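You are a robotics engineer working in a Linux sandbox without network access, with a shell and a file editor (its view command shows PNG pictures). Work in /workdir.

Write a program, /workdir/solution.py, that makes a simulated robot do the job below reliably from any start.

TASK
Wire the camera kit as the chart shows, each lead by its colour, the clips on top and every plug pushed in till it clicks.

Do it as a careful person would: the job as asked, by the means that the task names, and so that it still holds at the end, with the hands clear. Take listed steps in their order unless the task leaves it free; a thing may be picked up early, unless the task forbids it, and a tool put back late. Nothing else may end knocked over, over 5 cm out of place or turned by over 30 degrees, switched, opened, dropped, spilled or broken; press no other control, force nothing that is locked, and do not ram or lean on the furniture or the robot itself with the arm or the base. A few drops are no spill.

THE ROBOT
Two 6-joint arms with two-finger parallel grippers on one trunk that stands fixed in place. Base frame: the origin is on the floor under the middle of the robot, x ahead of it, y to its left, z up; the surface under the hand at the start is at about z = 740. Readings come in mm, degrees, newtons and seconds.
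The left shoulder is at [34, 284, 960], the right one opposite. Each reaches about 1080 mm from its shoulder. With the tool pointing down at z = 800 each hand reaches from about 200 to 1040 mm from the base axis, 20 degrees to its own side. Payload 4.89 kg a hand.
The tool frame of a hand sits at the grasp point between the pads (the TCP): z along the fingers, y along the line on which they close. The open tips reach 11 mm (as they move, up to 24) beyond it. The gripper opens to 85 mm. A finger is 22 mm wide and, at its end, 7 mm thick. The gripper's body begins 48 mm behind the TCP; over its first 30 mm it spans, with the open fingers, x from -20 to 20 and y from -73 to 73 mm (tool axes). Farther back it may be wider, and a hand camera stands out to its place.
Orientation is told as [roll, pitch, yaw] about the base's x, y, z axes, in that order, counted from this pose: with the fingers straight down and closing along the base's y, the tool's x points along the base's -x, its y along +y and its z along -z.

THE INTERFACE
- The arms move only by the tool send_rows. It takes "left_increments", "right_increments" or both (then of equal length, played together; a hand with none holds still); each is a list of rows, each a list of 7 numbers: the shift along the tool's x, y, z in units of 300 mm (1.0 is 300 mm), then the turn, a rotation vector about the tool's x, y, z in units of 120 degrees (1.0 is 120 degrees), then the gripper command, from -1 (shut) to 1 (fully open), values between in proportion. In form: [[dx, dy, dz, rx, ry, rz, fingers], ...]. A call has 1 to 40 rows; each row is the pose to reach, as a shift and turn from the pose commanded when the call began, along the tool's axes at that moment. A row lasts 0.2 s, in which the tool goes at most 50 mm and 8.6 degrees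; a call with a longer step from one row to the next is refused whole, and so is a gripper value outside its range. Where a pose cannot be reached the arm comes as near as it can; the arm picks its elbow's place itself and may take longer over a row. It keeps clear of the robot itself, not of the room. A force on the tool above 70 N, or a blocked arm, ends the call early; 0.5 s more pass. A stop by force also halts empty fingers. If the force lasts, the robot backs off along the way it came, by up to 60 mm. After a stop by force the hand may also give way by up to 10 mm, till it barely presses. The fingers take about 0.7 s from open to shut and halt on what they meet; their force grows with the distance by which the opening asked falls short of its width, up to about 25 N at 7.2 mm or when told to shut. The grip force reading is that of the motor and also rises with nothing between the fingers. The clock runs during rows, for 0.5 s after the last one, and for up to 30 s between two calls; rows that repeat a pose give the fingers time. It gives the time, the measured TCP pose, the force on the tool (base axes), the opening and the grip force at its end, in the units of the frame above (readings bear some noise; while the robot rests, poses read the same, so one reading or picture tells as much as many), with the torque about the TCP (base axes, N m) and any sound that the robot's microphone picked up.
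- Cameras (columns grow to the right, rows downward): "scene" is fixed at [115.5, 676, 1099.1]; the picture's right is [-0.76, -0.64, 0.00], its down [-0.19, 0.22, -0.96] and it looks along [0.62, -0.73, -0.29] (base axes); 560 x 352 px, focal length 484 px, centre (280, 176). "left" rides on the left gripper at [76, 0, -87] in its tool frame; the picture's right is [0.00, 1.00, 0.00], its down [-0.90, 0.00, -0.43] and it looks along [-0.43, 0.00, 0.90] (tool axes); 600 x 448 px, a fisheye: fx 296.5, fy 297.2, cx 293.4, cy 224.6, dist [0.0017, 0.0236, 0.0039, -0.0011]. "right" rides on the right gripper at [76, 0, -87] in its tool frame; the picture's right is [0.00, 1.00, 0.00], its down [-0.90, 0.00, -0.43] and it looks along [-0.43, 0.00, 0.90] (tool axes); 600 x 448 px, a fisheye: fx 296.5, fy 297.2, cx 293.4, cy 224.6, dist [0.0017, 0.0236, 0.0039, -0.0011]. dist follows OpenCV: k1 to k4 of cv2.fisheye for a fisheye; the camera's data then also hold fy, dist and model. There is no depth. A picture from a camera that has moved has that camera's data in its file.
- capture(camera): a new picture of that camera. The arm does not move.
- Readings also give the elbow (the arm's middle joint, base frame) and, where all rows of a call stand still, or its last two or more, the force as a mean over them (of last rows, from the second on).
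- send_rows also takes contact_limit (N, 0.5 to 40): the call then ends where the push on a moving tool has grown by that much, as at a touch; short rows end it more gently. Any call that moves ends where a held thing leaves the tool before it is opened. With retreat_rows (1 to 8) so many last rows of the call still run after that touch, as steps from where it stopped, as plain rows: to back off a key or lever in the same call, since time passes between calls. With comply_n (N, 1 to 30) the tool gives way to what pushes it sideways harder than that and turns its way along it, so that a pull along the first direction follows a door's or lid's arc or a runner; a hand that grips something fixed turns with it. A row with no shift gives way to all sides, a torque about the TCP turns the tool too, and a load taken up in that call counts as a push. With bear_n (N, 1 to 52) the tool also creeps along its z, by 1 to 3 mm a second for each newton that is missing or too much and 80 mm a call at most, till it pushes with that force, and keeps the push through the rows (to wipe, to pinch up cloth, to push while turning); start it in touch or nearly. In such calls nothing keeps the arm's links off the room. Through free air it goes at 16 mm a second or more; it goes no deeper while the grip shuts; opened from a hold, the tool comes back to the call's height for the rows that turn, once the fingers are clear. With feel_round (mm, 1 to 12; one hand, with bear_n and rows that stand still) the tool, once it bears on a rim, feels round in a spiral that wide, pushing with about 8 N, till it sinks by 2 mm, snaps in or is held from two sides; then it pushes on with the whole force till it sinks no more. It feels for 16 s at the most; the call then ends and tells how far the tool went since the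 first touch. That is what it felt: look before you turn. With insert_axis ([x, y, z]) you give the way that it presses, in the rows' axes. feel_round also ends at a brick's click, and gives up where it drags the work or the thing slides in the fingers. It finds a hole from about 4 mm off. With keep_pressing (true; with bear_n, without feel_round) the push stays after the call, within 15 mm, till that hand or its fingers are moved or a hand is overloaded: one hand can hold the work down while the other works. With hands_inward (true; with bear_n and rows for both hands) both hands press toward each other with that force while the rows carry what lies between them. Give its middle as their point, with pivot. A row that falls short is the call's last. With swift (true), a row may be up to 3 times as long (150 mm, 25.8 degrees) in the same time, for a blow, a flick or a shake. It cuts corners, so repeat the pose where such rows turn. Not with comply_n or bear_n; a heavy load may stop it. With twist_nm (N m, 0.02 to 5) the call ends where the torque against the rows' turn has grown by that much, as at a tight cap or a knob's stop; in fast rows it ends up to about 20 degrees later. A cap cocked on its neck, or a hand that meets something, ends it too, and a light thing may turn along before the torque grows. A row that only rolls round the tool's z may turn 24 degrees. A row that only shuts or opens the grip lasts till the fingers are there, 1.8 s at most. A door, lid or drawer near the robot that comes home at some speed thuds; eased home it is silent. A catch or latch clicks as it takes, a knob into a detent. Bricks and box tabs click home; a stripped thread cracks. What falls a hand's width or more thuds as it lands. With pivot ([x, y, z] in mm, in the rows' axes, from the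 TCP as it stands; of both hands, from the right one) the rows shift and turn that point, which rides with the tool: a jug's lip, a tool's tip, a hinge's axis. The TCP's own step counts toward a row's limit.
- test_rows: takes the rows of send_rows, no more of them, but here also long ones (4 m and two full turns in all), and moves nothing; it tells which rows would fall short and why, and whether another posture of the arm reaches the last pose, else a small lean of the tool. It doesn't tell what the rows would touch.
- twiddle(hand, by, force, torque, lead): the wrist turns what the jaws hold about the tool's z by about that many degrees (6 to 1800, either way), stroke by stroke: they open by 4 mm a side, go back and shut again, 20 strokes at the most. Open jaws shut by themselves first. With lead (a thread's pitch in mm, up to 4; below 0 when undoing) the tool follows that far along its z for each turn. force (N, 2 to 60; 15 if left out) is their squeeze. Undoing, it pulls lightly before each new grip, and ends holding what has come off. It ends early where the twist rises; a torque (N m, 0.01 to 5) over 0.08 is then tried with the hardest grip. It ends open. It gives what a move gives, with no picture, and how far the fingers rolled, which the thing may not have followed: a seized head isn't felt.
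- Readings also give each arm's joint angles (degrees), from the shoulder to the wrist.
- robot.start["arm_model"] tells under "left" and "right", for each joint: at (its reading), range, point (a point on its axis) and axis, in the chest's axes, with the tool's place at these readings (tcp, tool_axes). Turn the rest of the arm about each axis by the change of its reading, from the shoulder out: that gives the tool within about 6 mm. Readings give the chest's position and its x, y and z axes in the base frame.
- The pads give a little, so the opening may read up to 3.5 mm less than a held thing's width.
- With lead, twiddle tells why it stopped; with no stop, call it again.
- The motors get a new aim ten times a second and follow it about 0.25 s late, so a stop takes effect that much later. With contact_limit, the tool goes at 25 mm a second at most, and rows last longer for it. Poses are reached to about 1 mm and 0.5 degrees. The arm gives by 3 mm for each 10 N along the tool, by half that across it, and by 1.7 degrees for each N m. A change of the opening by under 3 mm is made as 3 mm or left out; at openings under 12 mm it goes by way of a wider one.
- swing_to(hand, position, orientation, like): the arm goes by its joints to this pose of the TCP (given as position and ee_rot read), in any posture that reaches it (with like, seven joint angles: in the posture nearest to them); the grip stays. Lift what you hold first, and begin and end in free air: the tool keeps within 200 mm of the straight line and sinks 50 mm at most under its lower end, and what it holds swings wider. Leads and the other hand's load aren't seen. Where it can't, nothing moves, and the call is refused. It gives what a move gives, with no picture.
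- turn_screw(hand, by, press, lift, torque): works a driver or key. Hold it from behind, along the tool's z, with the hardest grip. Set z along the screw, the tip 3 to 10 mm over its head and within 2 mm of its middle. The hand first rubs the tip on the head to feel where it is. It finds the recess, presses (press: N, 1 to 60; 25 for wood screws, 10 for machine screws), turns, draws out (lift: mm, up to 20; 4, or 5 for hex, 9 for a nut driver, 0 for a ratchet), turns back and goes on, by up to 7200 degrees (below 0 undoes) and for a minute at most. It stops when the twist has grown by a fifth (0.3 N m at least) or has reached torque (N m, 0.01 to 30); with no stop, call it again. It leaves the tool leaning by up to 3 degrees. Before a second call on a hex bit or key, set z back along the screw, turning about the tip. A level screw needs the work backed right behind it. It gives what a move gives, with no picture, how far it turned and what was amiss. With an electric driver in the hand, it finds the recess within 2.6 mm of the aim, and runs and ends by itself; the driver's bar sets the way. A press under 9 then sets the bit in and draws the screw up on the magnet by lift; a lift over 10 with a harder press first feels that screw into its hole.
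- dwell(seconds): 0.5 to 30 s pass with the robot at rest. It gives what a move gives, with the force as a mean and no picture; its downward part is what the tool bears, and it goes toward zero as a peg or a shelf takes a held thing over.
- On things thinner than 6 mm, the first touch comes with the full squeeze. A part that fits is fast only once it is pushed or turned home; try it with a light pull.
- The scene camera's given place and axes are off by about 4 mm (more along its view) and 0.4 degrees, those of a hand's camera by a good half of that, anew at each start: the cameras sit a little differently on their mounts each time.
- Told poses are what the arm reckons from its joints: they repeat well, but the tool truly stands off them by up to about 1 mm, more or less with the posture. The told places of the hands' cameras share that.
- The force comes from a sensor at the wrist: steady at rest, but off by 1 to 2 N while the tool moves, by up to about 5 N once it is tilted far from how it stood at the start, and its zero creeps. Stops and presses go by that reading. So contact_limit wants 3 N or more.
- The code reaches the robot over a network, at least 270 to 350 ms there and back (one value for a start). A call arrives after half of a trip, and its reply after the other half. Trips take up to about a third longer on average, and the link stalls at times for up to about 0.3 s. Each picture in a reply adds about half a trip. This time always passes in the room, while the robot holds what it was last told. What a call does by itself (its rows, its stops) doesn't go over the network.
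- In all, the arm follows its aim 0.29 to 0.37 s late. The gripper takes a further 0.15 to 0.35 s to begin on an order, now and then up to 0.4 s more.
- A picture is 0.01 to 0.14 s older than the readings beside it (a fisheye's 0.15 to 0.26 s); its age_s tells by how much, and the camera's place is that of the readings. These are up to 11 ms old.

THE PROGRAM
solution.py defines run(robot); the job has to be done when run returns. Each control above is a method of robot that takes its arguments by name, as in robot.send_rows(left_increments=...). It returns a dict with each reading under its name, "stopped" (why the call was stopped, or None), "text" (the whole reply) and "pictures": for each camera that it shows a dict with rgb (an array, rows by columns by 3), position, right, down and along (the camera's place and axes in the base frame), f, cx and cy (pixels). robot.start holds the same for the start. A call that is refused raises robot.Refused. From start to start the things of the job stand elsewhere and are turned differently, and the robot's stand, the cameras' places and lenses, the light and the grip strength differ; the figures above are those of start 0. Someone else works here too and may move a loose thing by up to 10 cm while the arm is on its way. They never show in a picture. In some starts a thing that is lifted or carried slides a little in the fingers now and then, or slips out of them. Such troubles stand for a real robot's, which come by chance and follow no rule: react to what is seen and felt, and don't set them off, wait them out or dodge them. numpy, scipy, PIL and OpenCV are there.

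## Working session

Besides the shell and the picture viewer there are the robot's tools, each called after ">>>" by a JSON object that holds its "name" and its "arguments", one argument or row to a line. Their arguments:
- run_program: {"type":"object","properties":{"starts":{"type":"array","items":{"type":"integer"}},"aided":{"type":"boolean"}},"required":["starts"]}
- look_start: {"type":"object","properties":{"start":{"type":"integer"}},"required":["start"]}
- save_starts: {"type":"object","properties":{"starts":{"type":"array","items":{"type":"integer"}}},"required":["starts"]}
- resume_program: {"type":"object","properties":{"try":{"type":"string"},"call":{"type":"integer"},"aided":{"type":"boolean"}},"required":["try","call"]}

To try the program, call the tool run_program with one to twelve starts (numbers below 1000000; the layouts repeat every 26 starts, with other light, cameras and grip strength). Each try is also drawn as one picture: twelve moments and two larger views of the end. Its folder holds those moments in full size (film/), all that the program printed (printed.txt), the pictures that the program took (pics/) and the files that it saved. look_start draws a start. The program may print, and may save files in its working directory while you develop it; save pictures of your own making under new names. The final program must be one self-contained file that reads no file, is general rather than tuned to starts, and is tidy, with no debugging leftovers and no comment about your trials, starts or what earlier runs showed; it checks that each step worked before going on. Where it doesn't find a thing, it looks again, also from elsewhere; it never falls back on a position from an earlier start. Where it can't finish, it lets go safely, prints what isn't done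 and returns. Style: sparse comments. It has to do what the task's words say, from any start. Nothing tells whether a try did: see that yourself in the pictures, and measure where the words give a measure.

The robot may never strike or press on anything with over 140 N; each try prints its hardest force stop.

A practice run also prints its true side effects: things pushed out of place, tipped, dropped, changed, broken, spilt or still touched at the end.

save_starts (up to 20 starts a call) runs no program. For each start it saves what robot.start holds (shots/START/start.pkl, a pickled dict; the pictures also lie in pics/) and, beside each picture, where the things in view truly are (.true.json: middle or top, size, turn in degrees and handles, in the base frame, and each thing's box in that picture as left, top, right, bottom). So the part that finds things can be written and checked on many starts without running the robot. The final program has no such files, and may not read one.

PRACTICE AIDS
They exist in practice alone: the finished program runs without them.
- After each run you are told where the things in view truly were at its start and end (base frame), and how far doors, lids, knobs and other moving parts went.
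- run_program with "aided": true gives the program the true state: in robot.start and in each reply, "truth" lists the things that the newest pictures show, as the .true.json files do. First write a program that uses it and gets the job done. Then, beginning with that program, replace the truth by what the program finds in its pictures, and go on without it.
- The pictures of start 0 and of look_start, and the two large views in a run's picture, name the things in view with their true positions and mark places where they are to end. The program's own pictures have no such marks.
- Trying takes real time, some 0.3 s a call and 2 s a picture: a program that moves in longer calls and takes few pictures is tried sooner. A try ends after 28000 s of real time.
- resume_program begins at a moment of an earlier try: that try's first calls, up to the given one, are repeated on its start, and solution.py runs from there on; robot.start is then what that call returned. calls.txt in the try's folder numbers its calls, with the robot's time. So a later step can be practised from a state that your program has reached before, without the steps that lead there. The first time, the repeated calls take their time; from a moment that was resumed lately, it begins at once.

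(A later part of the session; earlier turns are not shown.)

```bash
cd /workdir && cat src/g_job.py
```

```text
class Job:
    def __init__(self, robot):
        self.robot = robot
        self.sounds = []
        self.hands = [Hand(robot, side, self.sounds) for side in ("left", "right")]
        self.hand = self.kit = self.surface = None
        self.plugged = set()
        self.loose = {colour: [] for colour in CHART}
        self.setbacks = dict.fromkeys(CHART, 0)
        self.holds_tried = []

    def open_sockets(self, colour):
        return [name for name in CHART[colour] if name not in self.plugged]

    def seated(self, colour):
        return [Plug(colour, self.kit.socket(name, 28), self.kit.yaw) for name in CHART[colour] if name in self.plugged]

    def heard(self, sound, since=0):
        return any(sound in text for text in self.sounds[since:])

    # Getting about

    def park(self, hand):
        rest = np.array([500.0, 520.0 * hand.sign, TABLE + 290])
        if np.linalg.norm(hand.aim[0] - rest) > 20:
            hand.travel(rest, 0, 0)

    def use(self, hand):
        for other in self.hands:
            if other is not hand:
                self.park(other)
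        self.hand = hand

    def effort(self, hand, *stops):
        """How awkward some stops are for a hand; infinite where it doesn't reach."""
        stretch = max(hand.stretch(*stop) for stop in stops)
        return 3 * stretch + 0.4 * (hand is not self.hand) if stretch < 1 else np.inf

    def collides(self, place, yaw, lean, plugged):
        points = self.kit.local(place + (GRIPPER_POINTS - PINCH) @ orientation(yaw, lean).T)[:, None]
        boxes = self.kit.solids(plugged)
        return bool(np.any(np.all((points > boxes[:, 0] - 1.5) & (points < boxes[:, 1] + 1.5), axis=2)))

    # Looking

    def survey(self):
        for x, y, height, lean in ((645, 40, 275, -22), (605, -60, 305, -30), (620, 140, 245, -12)):
            move_together(self.robot, {hand: [(at_height([x, y + 230 * hand.sign], height), 0, lean)] for hand in self.hands})
            views = [hand.look() for hand in self.hands]
            self.kit = find_kit(views)
            if self.kit:
                self.surface = Surface(self.kit)
                for view in views:
                    self.note(view)
                return True
        return False

    def note(self, view):
        """Brings the surface and the loose plugs up to date with a view."""
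        def in_plain_sight(plug):
            around = plug.at + lattice([-25, 0, 25], [-25, 0, 25], [0])[:, :, 0]
            return view.sample(view.free, around).min() > 0.9 and apart(plug.at, view.origin) < 0.9 * (view.origin[2] - TABLE)

        view.classify(self.kit.hidden(self.plugged))
        self.surface.update(view, self.plugged)
        for colour in CHART:
            wanted = len(self.open_sockets(colour))
            found = find_plugs(view, colour, self.kit) if wanted else []
            earlier = [plug for plug in self.loose[colour] if not in_plain_sight(plug)]
            kept = []
            for plug in sorted(found + earlier, key=lambda p: p.range / 1500 - p.score - 0.25 * p.fresh):
                if all(apart(plug.at, other.at) > 25 or (plug in found) == (other in found) for other in kept):
                    kept.append(plug)
            self.loose[colour] = kept[:wanted]

    def disturbed(self, colour):
        self.surface.moved(colour)
        for plugs in self.loose.values():
            for plug in plugs:
                plug.fresh = False

    def look_over(self, ahead, left):
        """A wide view round a place given in the kit's axes."""
        stop = self.kit.place([ahead, left, 285]), self.kit.yaw, 0
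        self.use(min(self.hands, key=lambda hand: self.effort(hand, stop)))
        self.hand.travel(*stop)
        self.note(self.hand.look())

    def hover(self, hand, spot, yaw, lean):
        self.use(hand)
        hand.travel(at_height(spot + 10 * heading(yaw)[0], HOVER), yaw, lean)
        self.note(hand.look())

    def trace(self, end):
        return self.surface.trace(end.colour, end.at - 20 * heading(end.yaw)[0], end.yaw + 180)

    def locate(self, colour):
        """A lead's loose plugs as they lie now; one that isn't seen is put, with no score, where the cable ends."""
        def seen():
            return [plug for plug in self.loose[colour] if plug.fresh]

        wanted = len(self.open_sockets(colour))
        hints = [end.at for end in self.loose[colour] + self.seated(colour)] or [self.kit.socket(name, 120) for name in CHART[colour]]
        x, y, _ = self.kit.local(np.mean(hints, 0))
        for ahead, left in ((np.clip(x - 60, -300, -180), y), (-150, y + 170), (-150, y - 170), (-290, 200), (-290, -330)):
            self.look_over(ahead, np.clip(left, -500, 380))
            known = seen() + self.seated(colour)
            if len(known) == 1:
                spots, yaws = self.trace(known[0])
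                guess = Plug(colour, spots[-1] + 20 * heading(yaws[-1])[0], wrap(yaws[-1]))
                if len(spots) > 55 and self.kit.on_worktop(guess.at):
                    stop = at_height(guess.at, HOVER), self.kit.yaw, LEANS[0]
                    self.hover(min(self.hands, key=lambda hand: hand.stretch(*stop)), *stop)
                    return (seen() + [guess])[:wanted]
            if len(known) == 2:
                return seen()
        return (seen() + [guess])[:wanted] if len(known) == 1 else []

    def close_look(self, plug, socket):
        """The plug as seen from right above it; None if it is no longer there."""
        for _ in range(3):
            hold = self.hold_on(plug, socket)
            if not hold:
                break
            hand, _, yaw, lean = hold
            self.hover(hand, plug.at, yaw, lean)
            near = [p for p in self.loose[plug.colour] if p.fresh and p.range < 300 and apart(p.at, plug.at) < 60]
            if not near:
                return None
            last, plug = plug, min(near, key=lambda p: apart(p.at, plug.at))
            if apart(plug.at, last.at) < 20 and abs(wrap(plug.yaw - last.yaw)) < 30:
                break
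        return plug

    # Choosing

    def next_lead(self):
        """The first of the order in which the leads get least in each other's way."""
        left = [colour for colour in CHART if self.open_sockets(colour)]
        lies_on, will_lie_on = {}, {}
        for other in CHART:
            loop = self.kit.loop(other)
            for colour in left:
                plugs = self.loose[colour] if colour != other else []
                lies_on[other, colour] = sum(self.surface.clutter(self.surface.layers[other], p.at, p.yaw, 14, own=False) > 15 for p in plugs)
                gaps = np.array([apart(loop, p.at).min() for p in plugs])
                will_lie_on[other, colour] = np.sum(0.8 * ramp(gaps, 45, 18) + 0.2 * ramp(gaps, 120, 20))

        def trouble(order):
            total = 0.25 * self.setbacks[order[0]] - 1.5 * bool(self.seated(order[0]))
            for i, colour in enumerate(order):
                risk = sum((will_lie_on if other in order[:i] else lies_on)[other, colour] for other in CHART)
                total += (1 - 0.03 * i) * (1 - np.exp(-1.5 * risk))
            return total

        return min(permutations(left), key=trouble)[0]

    def pair_up(self, colour, plugs):
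        """Each loose plug with its socket, so that the cable needn't cross itself; the one to do first comes first."""
        sockets = self.open_sockets(colour)
        if len(plugs) < 2:
            return list(zip(plugs, sockets))
        turns = [np.diff(self.trace(plug)[1]).sum() if plug.score else 0 for plug in plugs]
        winding = turns[0] - turns[1]
        if (winding if abs(winding) > 120 else self.kit.local(plugs[0].at)[1] - self.kit.local(plugs[1].at)[1]) < 0:
            plugs = plugs[::-1]

        def upset(first):
            """How much the other plug is crossed or dragged if this one goes first."""
            socket, other = self.kit.socket(sockets[first], 36), plugs[1 - first].at
            beside = self.kit.local(socket)[1] - self.kit.local(other)[1]
            return max(0, 70 - beside * (1 - 2 * first)) * 2 + max(0, apart(socket, other) - 200)

        return [(plugs[i], sockets[i]) for i in sorted((0, 1), key=upset)]

    def tolerance(self, colour):
        """The clutter put up with at a hold; it grows while a lead makes no headway."""
        return 12 + 30 * max(0, self.setbacks[colour] - 2)

    def hold_on(self, plug, socket):
        """The best (hand, spot, yaw, lean) to take a plug to its socket with; None if it can't be taken as it lies."""
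        if not plug.score:
            return None
        shape, others = shape_of(plug.colour), self.surface.foreign(plug.colour)
        unwound = 50 if socket == CHART[plug.colour][0] else -50
        yaw = unwound + wrap(plug.yaw - unwound)
        options = [(np.inf, None)]
        for back in (0, 3, 6):
            spot = plug.at - back * heading(yaw)[0]
            clutter = self.surface.clutter(others, spot, yaw, 2 * shape.half_width, shape.tip + back, plug.range < 300)
            for lean in LEANS:
                stops = (at_height(spot, standing(lean)), yaw, lean), (self.kit.socket(socket, 12 + back), self.kit.yaw, lean)
                if clutter < self.tolerance(plug.colour) and not self.collides(*stops[0], self.plugged):
                    options += [(clutter / 10 + back / 8 - lean / 8 + self.effort(hand, *stops), (hand, spot, yaw, lean)) for hand in self.hands]
        return min(options, key=lambda option: option[0])[1]

    def pull_costs(self, colour, spot, goals, arcs, stuck, crowd):
        """How badly the lead's ends fare if a spot on it is drawn to each goal; arcs gives each end's way along the cable."""
        cost, places = 0.0, []
        for end, arc in arcs.items():
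            gap, chord = apart(goals, end.at), apart(spot, end.at)
            if end.at[2] > TABLE + SOCKET_HEIGHT - 1:
                cost += 20 * ramp(gap - arc, -65, -35) * (gap > chord - 5)
                continue
            drawn = np.maximum(gap - chord - max(0, arc - chord - 20) / 2, 0)
            toward = (goals - end.at) * [1, 1, 0] / gap[:, None]
            place = end.at + toward * drawn[:, None]
            x, y, _ = self.kit.local(place).T
            sockets = [SOCKETS[name] for name in self.open_sockets(colour)]
            cost += 2 * self.surface.sample(crowd, place) + ramp(chord - gap, 10, 70) + 20 * ~self.kit.on_worktop(place)
            cost += 0.5 * ramp(x, -90, -40) + ramp(x, -230, -380) + ramp(np.abs(y[:, None] - sockets).min(1), 120, 420)
            cost += ramp(toward @ heading(self.kit.yaw)[0], -0.3, 0.9) * ramp(drawn, 0, 30)
            cost += 3 * ramp(drawn, 35, 10) * (end in stuck)
            places.append(place)
        return cost + 1.5 * ramp(apart(*places), 65, 30) if len(places) == 2 else cost

    def plan_pull(self, colour, plugs, stuck):
        """The (hand, spot, yaw, move) on a lead's cable that best draws its plugs to free places; None if it has no free spot."""
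        others, crowd = self.surface.foreign(colour), self.surface.crowd(colour)
        tied = cv2.dilate(self.surface.union(other for other in CHART if other != colour and self.seated(other)), disk(21))
        moves = np.array([length * heading(way)[0] for length in (40, 65, 90, 120, 155, 190) for way in range(0, 360, 15)])
        ends = plugs + self.seated(colour)
        options = []
        for end, far_end in (ends, ends[::-1]):
            spots, yaws = self.trace(end)
            for i in range(4, min(len(spots) - 2, 72), 2):
                spot, arc = spots[i], 20 + 5 * i
                clutter = self.surface.clutter(others, spot, yaws[i], CABLE)
                if clutter > self.tolerance(colour) or self.surface.sample(self.surface.layers[colour], spots[i - 2:i + 3]).mean() < 0.45:
                    continue
                goals = spot + moves
                sweep = self.surface.sample(tied, spot + np.linspace(0.12, 1, 24)[:, None, None] * moves).max(0)
                cost = self.pull_costs(colour, spot, goals, {end: arc, far_end: LEAD - arc}, stuck, crowd)
                cost += np.linalg.norm(moves, axis=1) / 300 + 6 * ramp(sweep, 0.3, 0.7) + clutter / 15 + 0.3 * self.surface.sample(crowd, goals)
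                cost += 20 * ~self.kit.on_worktop(goals, 30) + 20 * (self.kit.local(goals)[:, 0] > -90)
                cost += 0.5 * (len(plugs) == 2) * abs(arc - LEAD / 2) / 100 + sum(apart(spot, tried) < 20 for tried in self.holds_tried)
                cost += 3 * any(apart(spot, seat.at) < 100 for seat in self.seated(colour))
                options += [(cost[j], spot, yaws[i], moves[j]) for j in np.argsort(cost)[:3] if cost[j] < 20]
        for cost, spot, way, move in sorted(options, key=lambda option: option[0]):
            for yaw in sorted((wrap(way), wrap(way + 180)), key=abs):
                stops = [(at_height(place, standing(0)), yaw, 0) for place in (spot, spot + move)]
                hand = min(self.hands, key=lambda hand: self.effort(hand, *stops))
                if self.effort(hand, *stops) < np.inf and not any(self.collides(*stop, self.plugged) for stop in stops):
                    print("  pull plan", colour, self.kit.local(spot)[:2].round(), round(yaw), move[:2].round(), "cost", round(cost, 2), len(options))  # dbg
                    return hand, spot, yaw, move
        return None

    # Handling

    def take(self, spot, yaw, lean, width):
        """Sets the fingertips down round a spot and shuts them; whether they hold a thing of that width."""
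        hand, low = self.hand, at_height(spot, standing(lean))
        hand.opening = opening_for(width)
        hand.move((at_height(spot, HOVER - 25), yaw, lean), (low + 20 * UP, yaw, lean), step=28)
        hand.move((low - 5 * UP, yaw, lean), step=4, contact_limit=5)
        height = hand.position[2] - low[2]
        if height < 2.2 + CABLE * (width > CABLE):
            hand.move((low + (height + 0.8) * UP, yaw, lean))
            hand.grip(0.0)
            print("  take", round(height, 1), hand.width)  # dbg
            if width - 2.0 < hand.width < width + 1.3:
                return True
        print("  no hold", round(height, 1), hand.width)  # dbg
        hand.let_go(NARROW)
        return False

    def set_down(self):
        """Lowers what is held to the table, and lets go."""
        hand = self.hand
        hand.point = PINCH
        place, yaw, lean = hand.aim
        if hand.width > 2:
            hand.move((at_height(place, standing(lean) + 0.5), yaw, lean), step=4, contact_limit=4)
        hand.let_go(WIDE)

    def pull(self, colour, plugs, stuck):
        """Draws a lead by its cable so that the stuck plugs come to lie where they can be taken."""
        plan = self.plan_pull(colour, plugs, stuck)
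        if not plan:
            print("  no pull")  # dbg
            return
        hand, spot, yaw, move = plan
        self.holds_tried.append(spot)
        self.hover(hand, spot, yaw, 0)
        spot, yaw, sure = self.surface.cable_at(colour, spot, yaw)
        clutter = self.surface.clutter(self.surface.foreign(colour), spot, yaw, CABLE)
        print("  cable", self.kit.local(spot)[:2].round(), round(yaw), round(sure, 2), round(clutter))  # dbg
        if sure < 0.5 or clutter > 1.5 * self.tolerance(colour) or not self.take(spot, yaw, 0, CABLE):
            return
        self.holds_tried.clear()
        self.disturbed(colour)
        start = at_height(spot, 20)
        if not hand.move((start, yaw, 0), (start + move, yaw, 0), step=20, contact_limit=4):
            print("  pull stopped", hand.force, hand.reply["stopped"])  # dbg
            back = start - hand.aim[0]
            hand.shift(back * min(1, 25 / max(np.linalg.norm(back), 1)), step=10)
        for plug in plugs:
            plug.at = plug.at + move / 2
        self.set_down()

    def carry(self, goal, yaw, lean):
        """Takes the held plug over the other leads to a goal; False if it snags or is lost."""
        place, first_yaw, _ = self.hand.aim
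        start, end = self.kit.local(place), self.kit.local(goal)
        stops = [([start[0], start[1], 48], first_yaw), ([min(start[0], -45), start[1], 48], first_yaw),
                 ([min(end[0], -45), end[1], 48], yaw), (end, yaw)]
        return self.hand.move(*[(self.kit.place(point), angle, lean) for point, angle in stops], step=25, contact_limit=5) and self.hand.width > 10

    def put_aside(self, colour, near, yaw, lean):
        """Lays the held plug on a free place near a spot."""
        hand = self.hand
        hand.point = PINCH
        hand.grip(0.0)
        if hand.width > 10:
            spots = (near + lattice(np.arange(-100, 101, 10), np.arange(-100, 101, 10), [0])).reshape(-1, 3)
            cost = 2 * self.surface.sample(self.surface.crowd(colour), spots) + apart(spots, near) / 100
            cost += 10 * (self.kit.local(spots)[:, 0] > -80) + 10 * ~self.kit.on_worktop(spots, 20)
            cost += sum(10 * (apart(spots, end.at) > LEAD - 110) for end in self.seated(colour))
            cost += [10 * (hand.stretch(spot, yaw, lean) > 1) for spot in spots]
            self.carry(at_height(spots[cost.argmin()], 30), yaw, lean)
        self.loose[colour].append(Plug(colour, at_height(hand.aim[0], 6), yaw))
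        self.set_down()

    def ease(self):
        """Takes the push off a plug."""
        ahead = heading(self.kit.yaw)[0]
        if self.hand.force @ ahead < -4:
            self.hand.shift(0.16 * (self.hand.force @ ahead) * ahead)

    def push_in(self, mouth, lean):
        """Feels the held plug's nose into the mouth and pushes it home; True at the click."""
        hand, yaw, since = self.hand, self.kit.yaw, len(self.sounds)
        ahead, left = heading(yaw)

        def depth():
            return (hand.position - mouth) @ ahead

        for sideways, upward in ((0, 0), (0, 2.5), (0, -2.5), (2.5, 0), (-2.5, 0)):
            aim = mouth + sideways * left + upward * UP
            hand.move((aim - 6 * ahead, yaw, lean), step=10)
            error = hand.aim[0] - hand.position
            aim = aim + error - (error @ ahead) * ahead
            hand.move((aim - 3 * ahead, yaw, lean), (aim + 8 * ahead, yaw, lean), step=2, contact_limit=10)
            print("  in", sideways, upward, round(depth(), 1), hand.force, self.sounds[since:])  # dbg
            if depth() < 3.5:
                continue
            for tilt in (0, -3.5, 3.5, -6):
                if tilt:
                    hand.move((aim + (depth() - 0.5) * ahead, yaw, lean + tilt))
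                hand.move((aim + 21 * ahead, yaw, lean + tilt), step=2, contact_limit=24)
                print("  home", tilt, self.kit.local(hand.position - mouth + self.kit.origin).round(1), hand.force, self.sounds[since:])  # dbg
                if self.heard("snap", since) or self.heard("click", since):
                    self.ease()
                    return True
                if depth() < 6 or hand.width < 10:
                    break
            if depth() >= 6:
                break
        hand.shift(-(depth() + 20) * ahead, step=4)
        return False

    def connect(self, plug, socket, hand, spot, yaw, lean):
        """Takes a plug, checks how it sits in the fingers and plugs it in."""
        colour, shape, kit = plug.colour, shape_of(plug.colour), self.kit
        if hand is not self.hand:
            self.hover(hand, spot, yaw, lean)
        taken = self.take(spot, yaw, lean, 2 * shape.half_width)
        self.disturbed(colour)
        if not taken:
            return False
        self.loose[colour] = [other for other in self.loose[colour] if apart(other.at, plug.at) > 10]
        tcp, tool = hand.measured
        origin, axes = tool.T @ (at_height(plug.at, shape.half_height) - tcp) * [1, 0, 1], orientation(0, lean)
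        hand.point = origin + shape.tip * axes[0]
        if not self.carry(kit.socket(socket, 20), kit.yaw, lean):
            print("  carry failed", hand.force, hand.width, hand.reply["stopped"])  # dbg
            self.put_aside(colour, spot, yaw, lean)
            return False

        view = hand.look()
        view.classify(kit.hidden(self.plugged))
        origin, axes, dip, match = fit_held(view, shape, view.tcp + view.tool @ origin, axes @ view.tool.T)
        mouth, contrast = find_socket(view, kit, socket, kit.socket(socket))
        print("  nose moved", (view.tool.T @ (origin + shape.tip * axes[0] - view.tcp) - hand.point).round(1), "dip", round(dip, 1), "match", round(match, 2), "socket", (mouth - kit.socket(socket)).round(1), round(contrast, 2), held_rightly(view, colour, origin, axes), round(getattr(view, "clip", 0), 2))  # dbg
        hand.point = view.tool.T @ (origin + shape.tip * axes[0] - view.tcp)
        level = lean - dip * ramp(abs(dip), 0.5, 2)
        home = mouth + 14 * heading(kit.yaw)[0] + orientation(kit.yaw, level) @ (PINCH - hand.point), kit.yaw, level
        fit = match > 0.5 and contrast > 0.4 and held_rightly(view, colour, origin, axes)
        if fit and abs(dip) < 9 and hand.stretch(*home) < 1.01 and not self.collides(*home, []) and self.push_in(mouth, level):
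            self.plugged.add(socket)
            hand.let_go(NARROW)
            return True
        self.put_aside(colour, kit.socket(socket, 130), kit.yaw, lean)
        return False

    def step(self, colour):
        """Plugs in one end of a lead, or else brings the lead to lie better; whether a plug went in."""
        plugs = self.locate(colour)
        pairs = self.pair_up(colour, plugs)
        ready = [pair for pair in pairs if self.hold_on(*pair)]
        stuck = [plug for plug, socket in pairs if (plug, socket) not in ready]
        print(colour, self.setbacks[colour], [(s, self.kit.local(p.at)[:2].round().tolist(), round(p.yaw), round(float(p.score), 2), p in stuck) for p, s in pairs])  # dbg
        if ready and (not stuck or self.setbacks[colour] >= 2):
            first, socket = ready[0]
            plug = self.close_look(first, socket)
            if plug is None:
                print("  gone")  # dbg
                return False
            hold = self.hold_on(plug, socket)
            print("  close", self.kit.local(plug.at)[:2].round(1), round(plug.yaw), round(plug.score, 2), round(self.surface.clutter(self.surface.foreign(colour), plug.at, plug.yaw, 14, 28)), hold and (hold[0].side, round(apart(hold[1], plug.at)), hold[3]))  # dbg
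            if hold:
                return self.connect(plug, socket, *hold)
            plugs, stuck = [plug if other is first else other for other in plugs], stuck + [plug]
        if plugs:
            self.pull(colour, plugs, stuck)
        return False

    # Checking

    def press(self, socket):
        """Takes a seated plug once more and pushes it home; a socket with nothing to take counts as open again."""
        place, yaw = self.kit.socket(socket, 25), self.kit.yaw
        hand, lean = min(((hand, lean) for lean in LEANS for hand in self.hands), key=lambda o: self.effort(o[0], (place, yaw, o[1])) - o[1])
        self.use(hand)
        hand.travel(at_height(place, HOVER - 25), yaw, lean)
        hand.move((place + 30 * UP, yaw, lean))
        if hand.move((place, yaw, lean), step=4, contact_limit=5):
            hand.grip(0.0)
        home, since = False, len(self.sounds)
        if 11 < hand.width < 15.5:
            hand.shift(16 * heading(yaw)[0], step=2, contact_limit=22)
            home = self.heard("snap", since) or (hand.position - place) @ heading(yaw)[0] < 6
            self.ease()
        print("press", socket, hand.width, self.kit.local(hand.position).round(1), home, self.sounds[since:])  # dbg
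        hand.let_go(NARROW)
        if not home:
            self.plugged.discard(socket)

    def in_doubt(self):
        """The sockets that a last look doesn't show their lead coming out of."""
        self.surface.sharpness[:] = 0
        for left in sorted((150, -270), key=lambda left: apart(self.kit.place([0, left, 0]), self.hand.tcp)):
            self.look_over(-110, left)
        before = lattice(np.arange(-62, -47, 2), np.arange(-9, 10), [0])[:, :, 0]
        return [name for colour, sockets in CHART.items() for name in sockets
                if self.surface.sample(self.surface.layers[colour], self.kit.socket(name) + before).max(1).mean() < 0.3]

    def work(self):
        for _ in range(60):
            if self.heard("pop"):
                self.sounds.clear()
                for socket in [name for name in SOCKETS if name in self.plugged]:
                    self.press(socket)
            elif len(self.plugged) < len(SOCKETS):
                colour = self.next_lead()
                self.setbacks[colour] = 0 if self.step(colour) else self.setbacks[colour] + 1
            else:
                for socket in self.in_doubt():
                    self.press(socket)
                if len(self.plugged) == len(SOCKETS) and not self.heard("pop"):
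                    return

    def finish(self):
        if self.hand and self.hand.opening == 0:
            self.set_down()
        for hand in self.hands:
            self.park(hand)


def run(robot):
    job = Job(robot)
    try:
        if job.survey():
            job.work()
    except robot.Refused as refusal:
        print("a move was refused:", refusal)
    job.finish()
    missing = [name for name in SOCKETS if name not in job.plugged]
    if missing:
        print("not done: no plug in", ", ".join(missing))
```

```bash
cd /workdir && cat lg.py rp.py seq.py t8.py t11.py ds2.py top.py; ls runs | tail -40; ls shots; nproc
```

```text
import pickle, sys, numpy as np
def load(run): return pickle.load(open(f'runs/{run}/log.pkl','rb'))
def show(run, a, b, colour=None):
    st, log = load(run)
    for i in range(a-1, min(b, len(log))):
        name, kw, r, t = log[i]
        side = 'left' if 'left_increments' in kw else 'right' if 'right_increments' in kw else kw.get('camera', kw.get('hand','left'))
        if name == 'capture':
            s = ''
            for th in r.get('truth', []):
                if 'plug' in th['name'] and (colour is None or colour in th['name']):
                    s += f" {th['name']} {th.get('centre')} {th.get('yaw')} t{th.get('tilt')};"
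            print(i+1, name, side, s)
        else:
            n = len(kw.get(side+'_increments', []))
            print(i+1, name, side, n, {k:v for k,v in kw.items() if 'incre' not in k}, 't', r.get('t'), r.get(side+'_position'), r.get(side+'_ee_rot'), 'F', r.get(side+'_force'), 'T', r.get(side+'_wrist_torque'), 'w', r.get(side+'_gripper_width'), r.get('heard'), '|', r.get('stopped'))
if __name__ == '__main__':
    show(sys.argv[1], int(sys.argv[2]), int(sys.argv[3]), sys.argv[4] if len(sys.argv) > 4 else None)
"""Offline replay helpers: pictures of a run by call number."""
import glob, pickle, re, cv2, numpy as np
exec(''.join(open(f).read() for f in sorted(glob.glob('/workdir/src/[a-y]_*.py'))))
import lib
def rgb(path): return cv2.imread(path)[:, :, ::-1].copy()
class Run:
    def __init__(s, name):
        s.name = name; d = f'/workdir/runs/{name}'
        s.start, s.log = pickle.load(open(d + '/log.pkl', 'rb'))
        files = [f for f in sorted(glob.glob(d + '/pics/*.png')) if '/000_' not in f]
        calls = [i + 1 for i, x in enumerate(s.log) if x[0] == 'capture']
        s.files = dict(zip(calls, files)); s.calls = calls
        for c in s.start['pictures']: s.start['pictures'][c]['rgb'] = rgb(f'{d}/pics/000_{c}.png')
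        s.hands = {}
        for side in ('left', 'right'):
            s.hands[side] = Hand(s, side, [])
        s._kit = None
    def capture(s, camera):
        r = dict(s.log[s.cur - 1][2]); r['pictures'] = {camera: dict(r['pictures'][camera], rgb=rgb(s.files[s.cur]))}
        return r
    def view(s, call):
        s.cur = call; side = s.log[call - 1][1]['camera']
        return s.hands[side].look()
    def truth(s, call): return s.log[call - 1][2].get('truth', [])
    @property
    def kit(s):
        if s._kit is None: s._kit = find_kit([s.view(c) for c in s.calls[:2]])
        return s._kit
def sheet(ims, cols, path, labels=None):
    ims = [np.ascontiguousarray(i) for i in ims]
    if labels:
        for i, l in zip(ims, labels): cv2.putText(i, str(l), (4, 16), 0, .55, (255, 255, 255), 3); cv2.putText(i, str(l), (4, 16), 0, .55, (0, 0, 0), 1)
    while len(ims) % cols: ims.append(np.zeros_like(ims[0]))
    lib.save(path, np.vstack([np.hstack(ims[i:i + cols]) for i in range(0, len(ims), cols)]))
if __name__ == '__main__':
    import sys
    ims = []; lab = []
    for a in sys.argv[1:]:
        n, cs = a.split(':'); r = Run(n)
        for c in cs.split(','):
            ims.append(rgb(r.files[int(c)])[::-1, ::-1]); lab.append(f'{n} {c}')
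    sheet(ims, 2 if len(ims) < 5 else 3, 'v/s.png', lab)
"""Top-down pictures of the wide looks of a run between two calls, with the planned pulls."""
import sys, re
from rp import *
from top import top
def main(name, a, b, y=(-400,400), scale=1.8, cols=4, hover=False):
    r = Run(name); kit = r.kit; ims=[]; lab=[]
    say = open(f'runs/{name}/say.txt').read().splitlines()
    plans = {}
    for l in say:
        m = re.match(r'\[(\d+)\]\s+pull plan (\w+) \[\s*(\S+)\s+(\S+?)\s*\] (\S+) \[\s*(\S+)\s+(\S+?)\s*\]', l)
        if m: plans[int(m[1])] = (m[2], np.array([float(m[3]), float(m[4])]), np.array([float(m[6]), float(m[7])]))
    heads = {int(m[1]): m[2] for l in say for m in [re.match(r'\[(\d+)\] (\w+ \d+)', l)] if m}
    calls = [c for c in r.calls if a <= c <= b]
    high = [c for c in calls if r.log[c-1][2]['pictures'][r.log[c-1][1]['camera']]['position'][2] > (900 if hover else 1050)]
    for c, nxt in zip(high, high[1:] + [b + 5]):
        im = np.ascontiguousarray(top(r, [c], scale, (-450, 20), y))
        px = lambda p: (int((y[1] - p[1]) / scale), int((20 - p[0]) / scale))
        for k, (col, s, mv) in plans.items():
            if c <= k < nxt: cv2.arrowedLine(im, px(s), px(s + mv), (255, 0, 255), 1, tipLength=0.1)
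        ims.append(im); lab.append(f'{c} ' + ' '.join(v for k, v in heads.items() if c <= k < nxt))
    sheet(ims, cols, 'v/s.png', lab)
if __name__ == '__main__':
    A = sys.argv
    main(A[1], int(A[2]), int(A[3]), (float(A[4]), float(A[5])) if len(A) > 4 else (-400, 400), hover=len(A) > 6)
"""Offline smoke test of planning on survey views."""
from rp import *
import sys, time
for name in sys.argv[1:]:
    r = Run(name); r.Refused = Exception
    job = Job(r); job.kit = r.kit; job.surface = Surface(job.kit)
    t=time.time()
    for c in r.calls[:2]: job.note(r.view(c))
    t1=time.time()
    print(name, {c: [(job.kit.local(p.at)[:2].round().tolist(), round(p.yaw), round(float(p.score),2)) for p in v] for c, v in job.loose.items()})
    col = job.next_lead(); t2=time.time()
    print(' next', col)
    for colour in CHART:
        pairs = job.pair_up(colour, job.loose[colour])
        print('  ', colour, [(s, bool(job.hold_on(p, s))) for p, s in pairs], [len(job.trace(p)[0]) for p in job.loose[colour]])
    t3=time.time()
    if len(job.loose['green'])==2: job.plan_pull('green', job.loose['green'], job.loose['green'][:1])
    print(' times', round(t1-t,1), round(t2-t1,1), round(t3-t2,1), round(time.time()-t3,1))
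from rp import *
D = pickle.load(open('v/held2.pkl', 'rb'))
for d in D:
    t=d['truth']; v=Lens(d['picture'], d['origin'], d['axes']); sh=shape_of(d['colour'])
    o0=d['tcp']+d['tool']@d['o']; a0=d['ax']@d['tool'].T
    o,ax,dip,m=fit_held(v,sh,o0,a0)
    pitch = np.radians(90 - t['tilt']); f = heading(t['yaw'] + 90)[0] * np.cos(pitch) - UP * np.sin(pitch)
    nose = np.array(t['centre']) + (sh.tip - (5.3 if sh.keyed else 3.6)) * f
    print(d['run'], d['call'], d['side'], d['colour'], 'prior err', (o0+sh.tip*a0[0]-nose).round(1), 'fit err', (o+sh.tip*ax[0]-nose).round(1), 'dip', round(dip,1), 90-t['tilt'], 'cam', ((d['origin']-d['tcp'])@d['tool']).round(1))
"""Standoff views with the expected in-hand pose and the truth."""
import sys
from rp import *
out=[]
for d in sorted(sum((glob.glob('runs/'+a+'*') for a in sys.argv[1:]),[])):
    r=Run(d[5:]); say=open(d+'/say.txt').read().splitlines(); last=None; n=0
    for l in say:
        m=re.match(r'\[(\d+)\]\s+close \[\s*(\S+)\s+(\S+?)\s*\] .*, (-?[\d.]+)\)$',l)
        if m: last=m
        m2=re.match(r'\[(\d+)\]\s+take',l)
        if m2: tk=int(m2[1])
        m3=re.match(r'\[(\d+)\]\s+nose moved',l)
        if m3 and n<14:
            c=int(m3[1]); v=r.view(c); side=r.log[c-1][1]['camera']; g=r.log[tk-1][2]
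            pl=[t for t in r.truth(c) if 'plug' in t['name']]
            if not pl: continue
            t=min(pl,key=lambda t:np.linalg.norm(np.array(t['centre'])-v.tcp+[0,0,19])); col=t['name'].split()[0]
            ro,le,ya=g[side+'_ee_rot']; tool=orientation(ya,le,ro); at=r.kit.place([float(last[2]),float(last[3]),0])
            origin=tool.T@(at_height(at,shape_of(col).half_height)-np.array(g[side+'_position']))*[1,0,1]
            out.append(dict(run=r.name,call=c,picture=v.picture,origin=v.origin,axes=v.axes,tcp=v.tcp,tool=v.tool,truth=t,colour=col,o=origin,ax=orientation(0,float(last[4])),side=side)); n+=1
pickle.dump(out,open('v/held2.pkl','wb')); print(len(out))
"""Top-down mosaic of chosen views of runs."""
import sys
from rp import *
def top(r, calls, scale=1.3, x=(-400, 40), y=(-520, 480)):
    kit = r.kit
    P = kit.place(lattice(np.arange(x[1], x[0], -scale), np.arange(y[1], y[0], -scale), [4])[:, :, 0])
    tot = 0; W = 1e-30
    for c in calls:
        v = r.view(c)
        w = (v.sample(v.open, P) > .99) / (np.linalg.norm(P - v.origin, axis=2) / 300) ** 14
        tot = tot + w[..., None] * v.sample(v.picture['rgb'], P); W = W + w
    return (tot / W[..., None]).astype(np.uint8)
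if __name__ == '__main__':
    ims = []; lab = []
    for a in sys.argv[1:]:
        n, _, cs = a.partition(':'); r = Run(n)
        ims.append(top(r, [int(c) for c in cs.split(',')] if cs else r.calls[:2], 1.6)); lab.append(a)
    sheet(ims, 3, 'v/s.png', lab)
002_start1
004_start0
005_start0
006_start0
007_start0
008_start0
008_start1
009_start0
009_start1
009_start2
010_start10
010_start11
010_start12
010_start13
010_start14
010_start3
010_start4
010_start5
010_start6
010_start7
010_start8
010_start9
011_start3
012_start3
013_start3
014_start4
014_start8
0
1
10
11
12
13
14
15
16
17
18
19
2
20
21
22
23
24
25
3
4
5
6
7
8
9
2
```

```bash
cd /workdir && cat runs/014_start8/say.txt | head -150; ls runs/014_start8 runs/014_start8/pics | head -30
```

```text
[6] red 0 [('port 1', [-60.0, -61.0], -8, 0.89, False), ('DOOR', [-35.0, 65.0], -11, 0.89, False)]
[8]   close [-58.5 -60.3] -11 0.88 0 ('left', 0, -5.0)
[12]   take 0.1 14.0
[14]   nose moved [-1.2  0.  -0.6] dip -1.3 match 0.84 socket [-0.3  1.9  0. ] 0.96 True 0.72
[16]   in 0 0 2.4 [-0.4 -0.7 -0.2] []
[18]   in 0 2.5 5.8 [-4.6 -0.8 -5.3] []
[19]   home 0 [13.6 -0.3  0.4] [-22.6   1.   -0.3] ['snap']
[26] red 0 [('DOOR', [-36.0, 67.0], -14, 0.88, False)]
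[28]   close [-36.4  66.8] -13 0.87 0 ('left', 0, -5.0)
[32]   take 0.3 14.0
[34]   nose moved [-1.3 -0.1 -0.3] dip -0.6 match 0.73 socket [-3.1  1.8  0. ] 1.0 True 0.76
[36]   in 0 0 7.1 [-4.5  0.1 -0.1] []
[37]   home 0 [14.6  0.6 -0.2] [-21.4   1.    4.1] ['snap']
[42] yellow 0 [('YARD', [-228.0, 46.0], -147, 0.6, True), ('port 2', [-164.0, 81.0], 26, 0.83, True)]
[42]   pull plan yellow [-373.   45.] -67 [-85.  85.] cost 1.19 48
[44]   cable [-372.   46.] -67 0.99 0
[48]   take 0.4 3.5
[54] green 0 [('TILL', [-201.0, 71.0], -8, 0.87, False), ('port 4', [-148.0, -101.0], -23, 0.86, False)]
[56]   close [-199.   70.] -11 0.88 16 None
[56]   pull plan green [-349.  -21.] -45 [-23. -87.] cost 0.43 135
[58]   cable [-349.  -21.] -49 0.98 0
[62]   take 0.4 3.5
[68] green 1 [('TILL', [-232.0, 54.0], 28, 0.87, False), ('port 4', [-166.0, -100.0], 11, 0.89, False)]
[70]   close [-230.2   53.7] 27 0.88 38 None
[70]   pull plan green [-373. -110.] -50 [  31. -116.] cost 0.63 135
[73]   cable [-373. -109.] -50 0.97 0
[77]   take 0.3 3.2
[83] black 0 [('SUPPLY', [-104.0, -409.0], 5, 0.91, False), ('DC IN', [-117.0, -281.0], 6, 0.89, False)]
[85]   close [-102.1 -407.8] 6 0.95 0 ('right', 0, -5.0)
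[89]   take -0.1 12.7
[91]   nose moved [ 0.2  0.  -0.1] dip -0.4 match 0.76 socket [2.9 1.6 0. ] 1.0 True 0.53
[98] green 2 [('port 4', [-185.0, -129.0], 54, 0.89, False), ('TILL', [-255.0, -8.0], 54, 0.89, False)]
[100]   close [-182.9 -128.6] 56 0.91 0 ('right', 0, -5.0)
[104]   take 0.0 14.0
[106]   nose moved [-1.5  0.1 -0.5] dip -0.5 match 0.82 socket [-0.2  1.2  0. ] 1.0 True 0.61
[108]   in 0 0 6.7 [-3.6  0.7 -0.7] []
[109]   home 0 [13.6  0.7  0.2] [-22.6  -0.8   3.9] ['snap']
[114] green 0 [('TILL', [-219.0, 32.0], 46, 0.88, False)]
[117]   close [-216.7   31.1] 47 0.88 16 None
[117]   pull plan green [-274. -135.] -20 [ 45. -78.] cost 0.89 126
[120]   cable [-273. -134.] -20 0.98 0
[124]   take 0.2 3.5
[130] green 1 [('TILL', [-229.0, -26.0], 77, 0.87, False)]
[133]   close [-227.4  -25. ] 77 0.87 78 None
[133]   pull plan green [-249. -204.] -40 [150. -40.] cost 1.55 71
[136]   cable [-248. -202.] -36 0.94 0
[140]   take 0.3 3.2
[146] green 2 [('TILL', [-183.0, -79.0], 102, 0.88, True)]
[146]   pull plan green [-144. -258.] -31 [ 39. -10.] cost 4.65 29
[148]   cable [-142. -256.] -31 0.96 0
[152]   take 0.4 4.1
[158] green 3 [('TILL', [-171.0, -96.0], 100, 0.87, True)]
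[158]   pull plan green [ -66. -261.] 36 [-35.  20.] cost 5.81 35
[160]   cable [ -65. -262.] 36 0.94 0
[164]   take 0.4 3.5
[172] yellow 1 [('YARD', [-283.0, -108.0], 89, 0.0, True), ('port 2', [-186.0, -108.0], 90, 0.87, True)]
[172]   pull plan yellow [-275. -272.] -59 [-116.  -31.] cost 1.36 75
[174]   cable [-273. -271.] -55 0.99 0
[178]   take 0.1 3.2
[184] green 4 [('TILL', [-222.0, -131.0], 55, 0.87, False)]
[187]   close [-219.5 -128.9] 56 0.9 102 None
[187]   pull plan green [-246. -263.] -53 [116. -31.] cost 1.98 51
[190]   cable [-244. -262.] -45 0.91 0
[194]   take 0.2 3.5
[202] yellow 2 [('YARD', [-309.0, -125.0], 96, 0.91, False), ('port 2', [-208.0, -193.0], 128, 0.86, True)]
[205]   close [-308.7 -127.2] 100 0.86 0 ('left', 0, -5.0)
[209]   take 0.2 14.0
[211]   nose moved [-2.1 -0.2 -0.4] dip -0.6 match 0.71 socket [-1.7  1.8  0. ] 1.0 True 0.72
[213]   in 0 0 7.0 [-5.3 -0.9 -1.1] []
[214]   home 0 [13.7 -0.6  0.3] [-25.5   1.6   6.2] ['snap']
[219] yellow 0 [('port 2', [-120.0, -57.0], 9, 0.85, True)]
[219]   pull plan yellow [-228.   -2.] -68 [-45.  78.] cost 0.35 138
[221]   cable [-228.   -1.] -64 0.99 0
[225]   take 0.5 2.7
[231] yellow 1 [('port 2', [-157.0, 14.0], 6, 0.83, True)]
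[231]   pull plan yellow [-247.   35.] -51 [-60. 104.] cost 0.44 149
[233]   cable [-247.   35.] -51 0.99 0
[237]   take 0.4 3.2
[243] yellow 2 [('port 2', [-217.0, 115.0], 19, 0.8, True)]
[243]   pull plan yellow [-299.  196.] 58 [23. 87.] cost 0.62 81
[245]   cable [-298.  196.] 58 1.0 0
[249]   take 0.4 3.5
[255] green 5 [('TILL', [-167.0, 148.0], 3, 0.88, True)]
[255]   pull plan green [-262.   56.] 88 [ -31. -116.] cost 0.4 171
[257]   cable [-261.   56.] 88 1.0 0
[261]   take 0.2 3.5
[267] yellow 3 [('port 2', [-204.0, 38.0], 19, 0.86, True)]
[267]   pull plan yellow [-291.  128.] 63 [ 0. 65.] cost 0.25 155
[269]   cable [-291.  128.] 63 1.0 0
[273]   take 0.4 3.5
[282] blue 0 [('UPLINK', [-46.0, -175.0], 22, 0.86, False), ('RECORDER', [-33.0, -300.0], 24, 0.84, False)]
[284]   close [ -42.4 -173.7] 23 0.9 0 ('right', 0, -5.0)
[288]   take -0.1 14.0
[290]   nose moved [ 0.4  0.1 -1.1] dip 0.5 match 0.85 socket [ 0.4 -0.5  0. ] 1.0 True 0.7
[292]   in 0 0 1.0 [-0.7 -0.1  1.5] []
[294]   in 0 2.5 5.8 [-5.   1.7 -4.4] []
[295]   home 0 [12.   0.4  0.7] [-26.5  -0.5   0.7] ['snap']
[300] blue 0 [('RECORDER', [-33.0, -297.0], -2, 0.82, False)]
[302]   close [ -28.  -295.2] 1 0.88 0 ('right', 0, -5.0)
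[306]   take 0.0 14.0
[308]   nose moved [-0.1 -0.  -0.5] dip -0.3 match 0.87 socket [1.2 1.2 0. ] 1.0 True 0.62
[310]   in 0 0 6.5 [-5.4  1.1  0.2] []
[311]   home 0 [13.3  0.   0.3] [-23.9   0.4   4. ] ['snap']
[317] yellow 4 [('port 2', [-200.0, 72.0], -4, 0.86, True)]
[317]   pull plan yellow [-290.  179.] 70 [23. 87.] cost 0.52 166
[319]   cable [-290.  179.] 70 1.0 0
[323]   take 0.4 3.5
[329] green 6 [('TILL', [-183.0, 111.0], -26, 0.88, True)]
[329]   pull plan green [-273.   40.] -81 [-17. -63.] cost 0.28 87
[331]   cable [-272.   40.] -81 0.98 0
[335]   take 0.2 3.5
[341] yellow 5 [('port 2', [-209.0, 82.0], 22, 0.86, True)]
[341]   pull plan yellow [-288.  180.] 55 [17. 63.] cost 0.45 168
[343]   cable [-288.  180.] 55 1.0 0
[347]   take 0.4 3.5
[353] green 7 [('TILL', [-191.0, 84.0], -35, 0.88, False)]
[355]   close [-189.6   83. ] -35 0.85 120 ('left', 0, -5.0)
[357]   no hold 13.3 19.7
[361] yellow 6 [('port 2', [-199.0, 106.0], -7, 0.84, True)]
[361]   pull plan yellow [-287.  177.] -84 [ 0. 90.] cost 0.64 175
[363]   cable [-287.  177.] -84 1.0 0
[367]   take 0.3 2.7
[374] black 1 [('SUPPLY', [-132.0, -439.0], -1, 0.91, False), ('DC IN', [-139.0, -226.0], 36, 0.87, True)]
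[374]   pull plan black [-326. -384.] -79 [-64. -64.] cost 0.38 198
[376]   cable [-324. -383.] -79 0.89 0
[380]   take 0.2 3.5
[386] green 8 [('TILL', [-179.0, 237.0], 43, 0.89, False)]
[389]   close [-177.2  236.9] 43 0.87 0 ('left', 0, -5.0)
[393]   take 0.0 14.0
[395]   nose moved [-0.  -0.  -1.4] dip 0.1 match 0.67 socket [-1.1  0.4  0. ] 1.0 True 0.87
[397]   in 0 0 6.2 [-5.9  0.1  2.8] []
[398]   home 0 [12.8 -0.1  1. ] [-26.1   3.7   7. ] ['snap']
[403] yellow 7 [('port 2', [-341.0, 236.0], -99, 0.79, False)]
[405]   close [-340.1  234.5] -97 0.84 8 ('left', 0, -5.0)
[409]   take 0.0 14.0
[411]   nose moved [ 0.1 -0.1 -2.9] dip -3.5 match 0.8 socket [-0.   1.9  0. ] 0.94 True 0.64
[413]   in 0 0 0.5 [ 0.  -0.7  1.8] []
[415]   in 0 2.5 6.0 [-7.5  1.5 -1. ] []
[416]   home 0 [12.1 -0.5  1.1] [-29.    4.3   3.2] ['snap']
[422] black 2 [('SUPPLY', [-200.0, -457.0], 19, 0.9, False), ('DC IN', [-216.0, -284.0], 31, 0.89, False)]
[424]   close [-197.6 -456.3] 20 0.94 0 ('right', 0, -5.0)
[428]   take -0.1 12.7
[430]   nose moved [-0.   0.   0.2] dip -0.3 match 0.76 socket [2.7 1.5 0. ] 1.0 True 0.42
[437] black 3 [('SUPPLY', [-131.0, -439.0], 12, 0.88, False), ('DC IN', [-213.0, -277.0], 44, 0.9, False)]
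[439]   close [-129.  -438.4] 13 0.93 0 ('right', 0, -5.0)
[443]   take 0.0 12.7
[445]   nose moved [-0.5  0.   0.1] dip -0.7 match 0.76 socket [2.5 1.4 0. ] 1.0 True 0.51
[452] black 4 [('SUPPLY', [-131.0, -439.0], 11, 0.88, False), ('DC IN', [-212.0, -274.0], 45, 0.88, False)]
[454]   close [-129.  -438.6] 12 0.94 0 ('right', 0, -5.0)
[458]   take 0.1 12.7
runs/014_start8:
calls.txt
film
film.png
log.pkl
pics
printed.txt
say.txt
solution.py

runs/014_start8/pics:
000_left.json
000_left.png
000_right.json
000_right.png
000_scene.json
000_scene.png
002_left.json
002_left.png
003_right.json
003_right.png
007_left.json
007_left.png
010_left.json
010_left.png
018_left.json
018_left.png
031_left.json
031_left.png
033_left.json
```

```bash
cd /workdir && python3 top.py 014_start8 014_start4 010_start3 010_start5 010_start6 010_start7 && python3 lg.py 014_start8 6 7
```

```text
6 capture left  red plug [799.0, 109.0, 746.0] -100.0 t90; red plug [776.0, -17.0, 746.0] -100.0 t90; yellow plug [621.0, 245.0, 746.0] -60.0 t90; yellow plug [654.0, 116.0, 746.0] -62.0 t90; green plug [665.0, 40.0, 747.0] -101.0 t90; green plug [703.0, -72.0, 746.0] -89.0 t90; blue plug [751.0, -135.0, 746.0] -66.0 t90; blue plug [803.0, -252.0, 746.0] -66.0 t90; black plug [715.0, -235.0, 746.0] -84.0 t90; black plug [728.0, -363.0, 746.0] -84.0 t90;
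7 send_rows left 6 {} t 18.8 [777.8, -17.7, 876.1] [-0.1, -4.9, -8.2] F [-0.6, -0.5, -0.2] T [0.05, -0.1, 0.01] w 20.5 None | None
```

View /workdir/v/s.png

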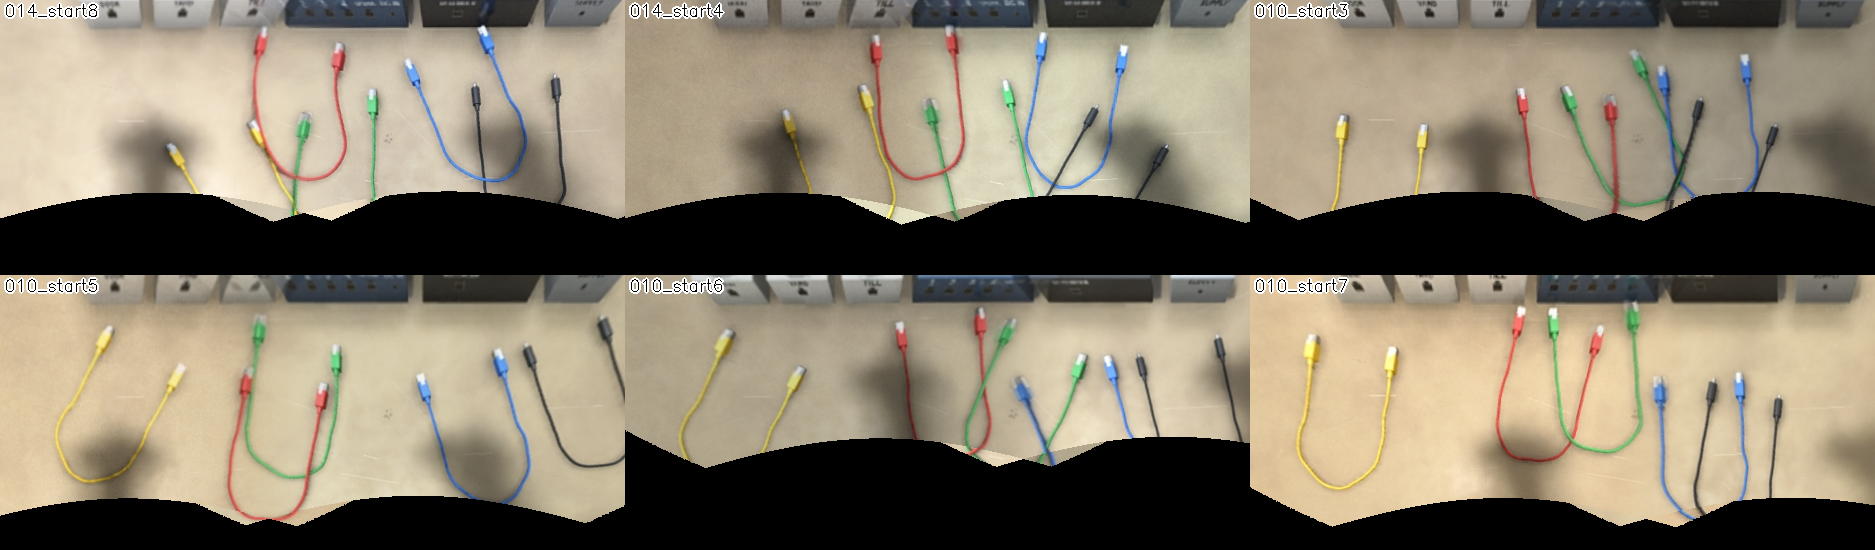

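```bash
cd /workdir && python3 ds2.py 014 && python3 t11.py; cat t5.py
```

```text
25
014_start4 14 left red prior err [-0.6  0.1 -1. ] fit err [-0.6  0.1 -0.2] dip -1.5 0 cam [ 74.8   2.8 -81.4]
014_start4 32 left red prior err [-0.4  0.5 -1. ] fit err [ 0.2  0.5 -0.8] dip -1.1 -1 cam [ 74.8   2.8 -81.4]
014_start4 61 left yellow prior err [-1.2  0.2 -0.6] fit err [-1.2  0.2  1.3] dip -1.0 -1 cam [ 74.8   2.8 -81.4]
014_start4 77 left yellow prior err [-0.2  0.1 -1.1] fit err [-0.8  0.2  0.8] dip -1.2 -1 cam [ 74.8   2.8 -81.4]
014_start4 96 right black prior err [ 0.5 -0.3  0.1] fit err [-0.5 -0.3  0.4] dip -0.8 0 cam [ 77.2   0.9 -87.1]
014_start4 113 right blue prior err [ 0.9 -0.1  0.5] fit err [-2.  -0.1  3.2] dip 0.4 1 cam [ 77.2   0.9 -87.1]
014_start4 130 right blue prior err [ 0.9  0.5 -1. ] fit err [-1.   0.6  0.9] dip -0.0 0 cam [ 77.2   0.9 -87.1]
014_start4 170 right green prior err [ 0.4  0.  -0. ] fit err [-1.2  0.2  1.6] dip -0.6 0 cam [ 77.2   0.9 -87.1]
014_start4 189 left green prior err [ 0.9  0.3 -0.5] fit err [0.2 0.2 0.3] dip -0.8 0 cam [ 74.8   2.8 -81.4]
014_start4 206 right black prior err [ 0.1 -0.4  0.4] fit err [-0.4 -0.4  0.8] dip -1.0 0 cam [ 77.2   0.9 -87.1]
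014_start4 233 right black prior err [-0.1  0.5  0.1] fit err [-0.7  0.4  0.8] dip -2.1 0 cam [ 77.2   0.9 -87.1]
014_start8 14 left red prior err [-0.5  0.  -1.2] fit err [ 0.5  0.  -0.5] dip -1.3 0 cam [ 73.7   2.2 -87.6]
014_start8 34 left red prior err [-0.4 -0.2 -0.7] fit err [ 0.9 -0.3 -0.3] dip -0.7 0 cam [ 73.7   2.2 -87.6]
014_start8 91 right black prior err [ 0.3 -0.6 -0.4] fit err [ 0.2 -0.6 -0.4] dip -0.4 0 cam [ 75.1   2.4 -86.1]
014_start8 106 right green prior err [-1.3 -0.7 -0.3] fit err [ 0.6 -0.7  0. ] dip -0.6 0 cam [ 75.1   2.4 -86.1]
014_start8 211 left yellow prior err [-1.8 -0.3 -0.1] fit err [ 0.2 -0.5  0.5] dip -0.9 0 cam [ 73.7   2.2 -87.6]
014_start8 290 right blue prior err [ 0.6 -0.5 -1. ] fit err [-0.1 -0.4  0.2] dip 0.6 0 cam [ 75.1   2.4 -86.1]
014_start8 308 right blue prior err [ 0.3 -0.6 -0.2] fit err [ 0.4 -0.6  0.3] dip -0.3 0 cam [ 75.1   2.4 -86.1]
014_start8 395 left green prior err [-0.4 -0.4 -0.6] fit err [-0.7 -0.3  1. ] dip 0.2 0 cam [ 73.7   2.2 -87.6]
014_start8 411 left yellow prior err [-0.5  0.1 -1.6] fit err [-0.8  0.   1.3] dip -3.5 -3 cam [ 73.7   2.2 -87.6]
014_start8 430 right black prior err [-0.  -0.6  0.4] fit err [ 0.1 -0.5  0.2] dip -0.2 0 cam [ 75.1   2.4 -86.1]
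014_start8 445 right black prior err [-0.5 -0.7  0.5] fit err [-0.1 -0.7  0.4] dip -0.6 0 cam [ 75.1   2.4 -86.1]
014_start8 460 right black prior err [-0.3  0.2  0.1] fit err [-0.1  0.2 -0. ] dip -0.7 0 cam [ 75.1   2.4 -86.1]
014_start8 475 right black prior err [ 0.2 -0.2  0.2] fit err [ 0.5 -0.2  0.2] dip -0.4 0 cam [ 75.1   2.4 -86.1]
014_start8 490 right black prior err [ 0.2  0.3 -0. ] fit err [ 0.3  0.4 -0.3] dip -0.3 0 cam [ 75.1   2.4 -86.1]
from rp import *
D = pickle.load(open('v/held.pkl', 'rb'))
import time
for keyed in (True, False):
    rows=[]; t0=time.time()
    for d in D:
        if (d['colour'] != 'black') != keyed: continue
        t = d['truth']; v = View(d['picture'], d['origin'], d['axes']); sh = shape_of(d['colour'])
        axes = d['tool'].T * [[-1], [1], [-1]]
        origin = d['tcp'] - (18.8 if keyed else 18.3) * axes[2]
        o, ax, dip, m = fit_held(v, sh, origin, axes)
        back = 5.3 if keyed else 3.6
        pitch = np.radians(90 - t['tilt']); f = heading(t['yaw'] + 90)[0] * np.cos(pitch) - UP * np.sin(pitch)
        nose_t = np.array(t['centre']) + (sh.tip - back) * f
        e = (o + sh.tip*ax[0] - nose_t) @ axes.T
        tp = np.degrees(np.arctan2(-f @ axes[2], f @ axes[0]))
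        v.classify([])
        ok = held_rightly(v, d['colour'], o, ax)
        rows.append([*e, dip - tp, m, ok, getattr(v,'clip',0)])
        if abs(tp) > 3.5 or abs(dip - tp) > 2.5 or not ok: print(d['run'], d['call'], d['colour'], e.round(1), round(dip,1), round(tp, 1), round(m, 2), ok, getattr(v,'clip',None))
    A = np.array(rows, float)
    print(keyed, len(A), 'bias', A[:,:4].mean(0).round(2), 'sd', A[:,:4].std(0).round(2), 'match', np.percentile(A[:,4],[0,5,50]).round(2), 'clip', np.percentile(A[:,6],[0,2,5,50]).round(2), round((time.time()-t0)/len(A),2))
```

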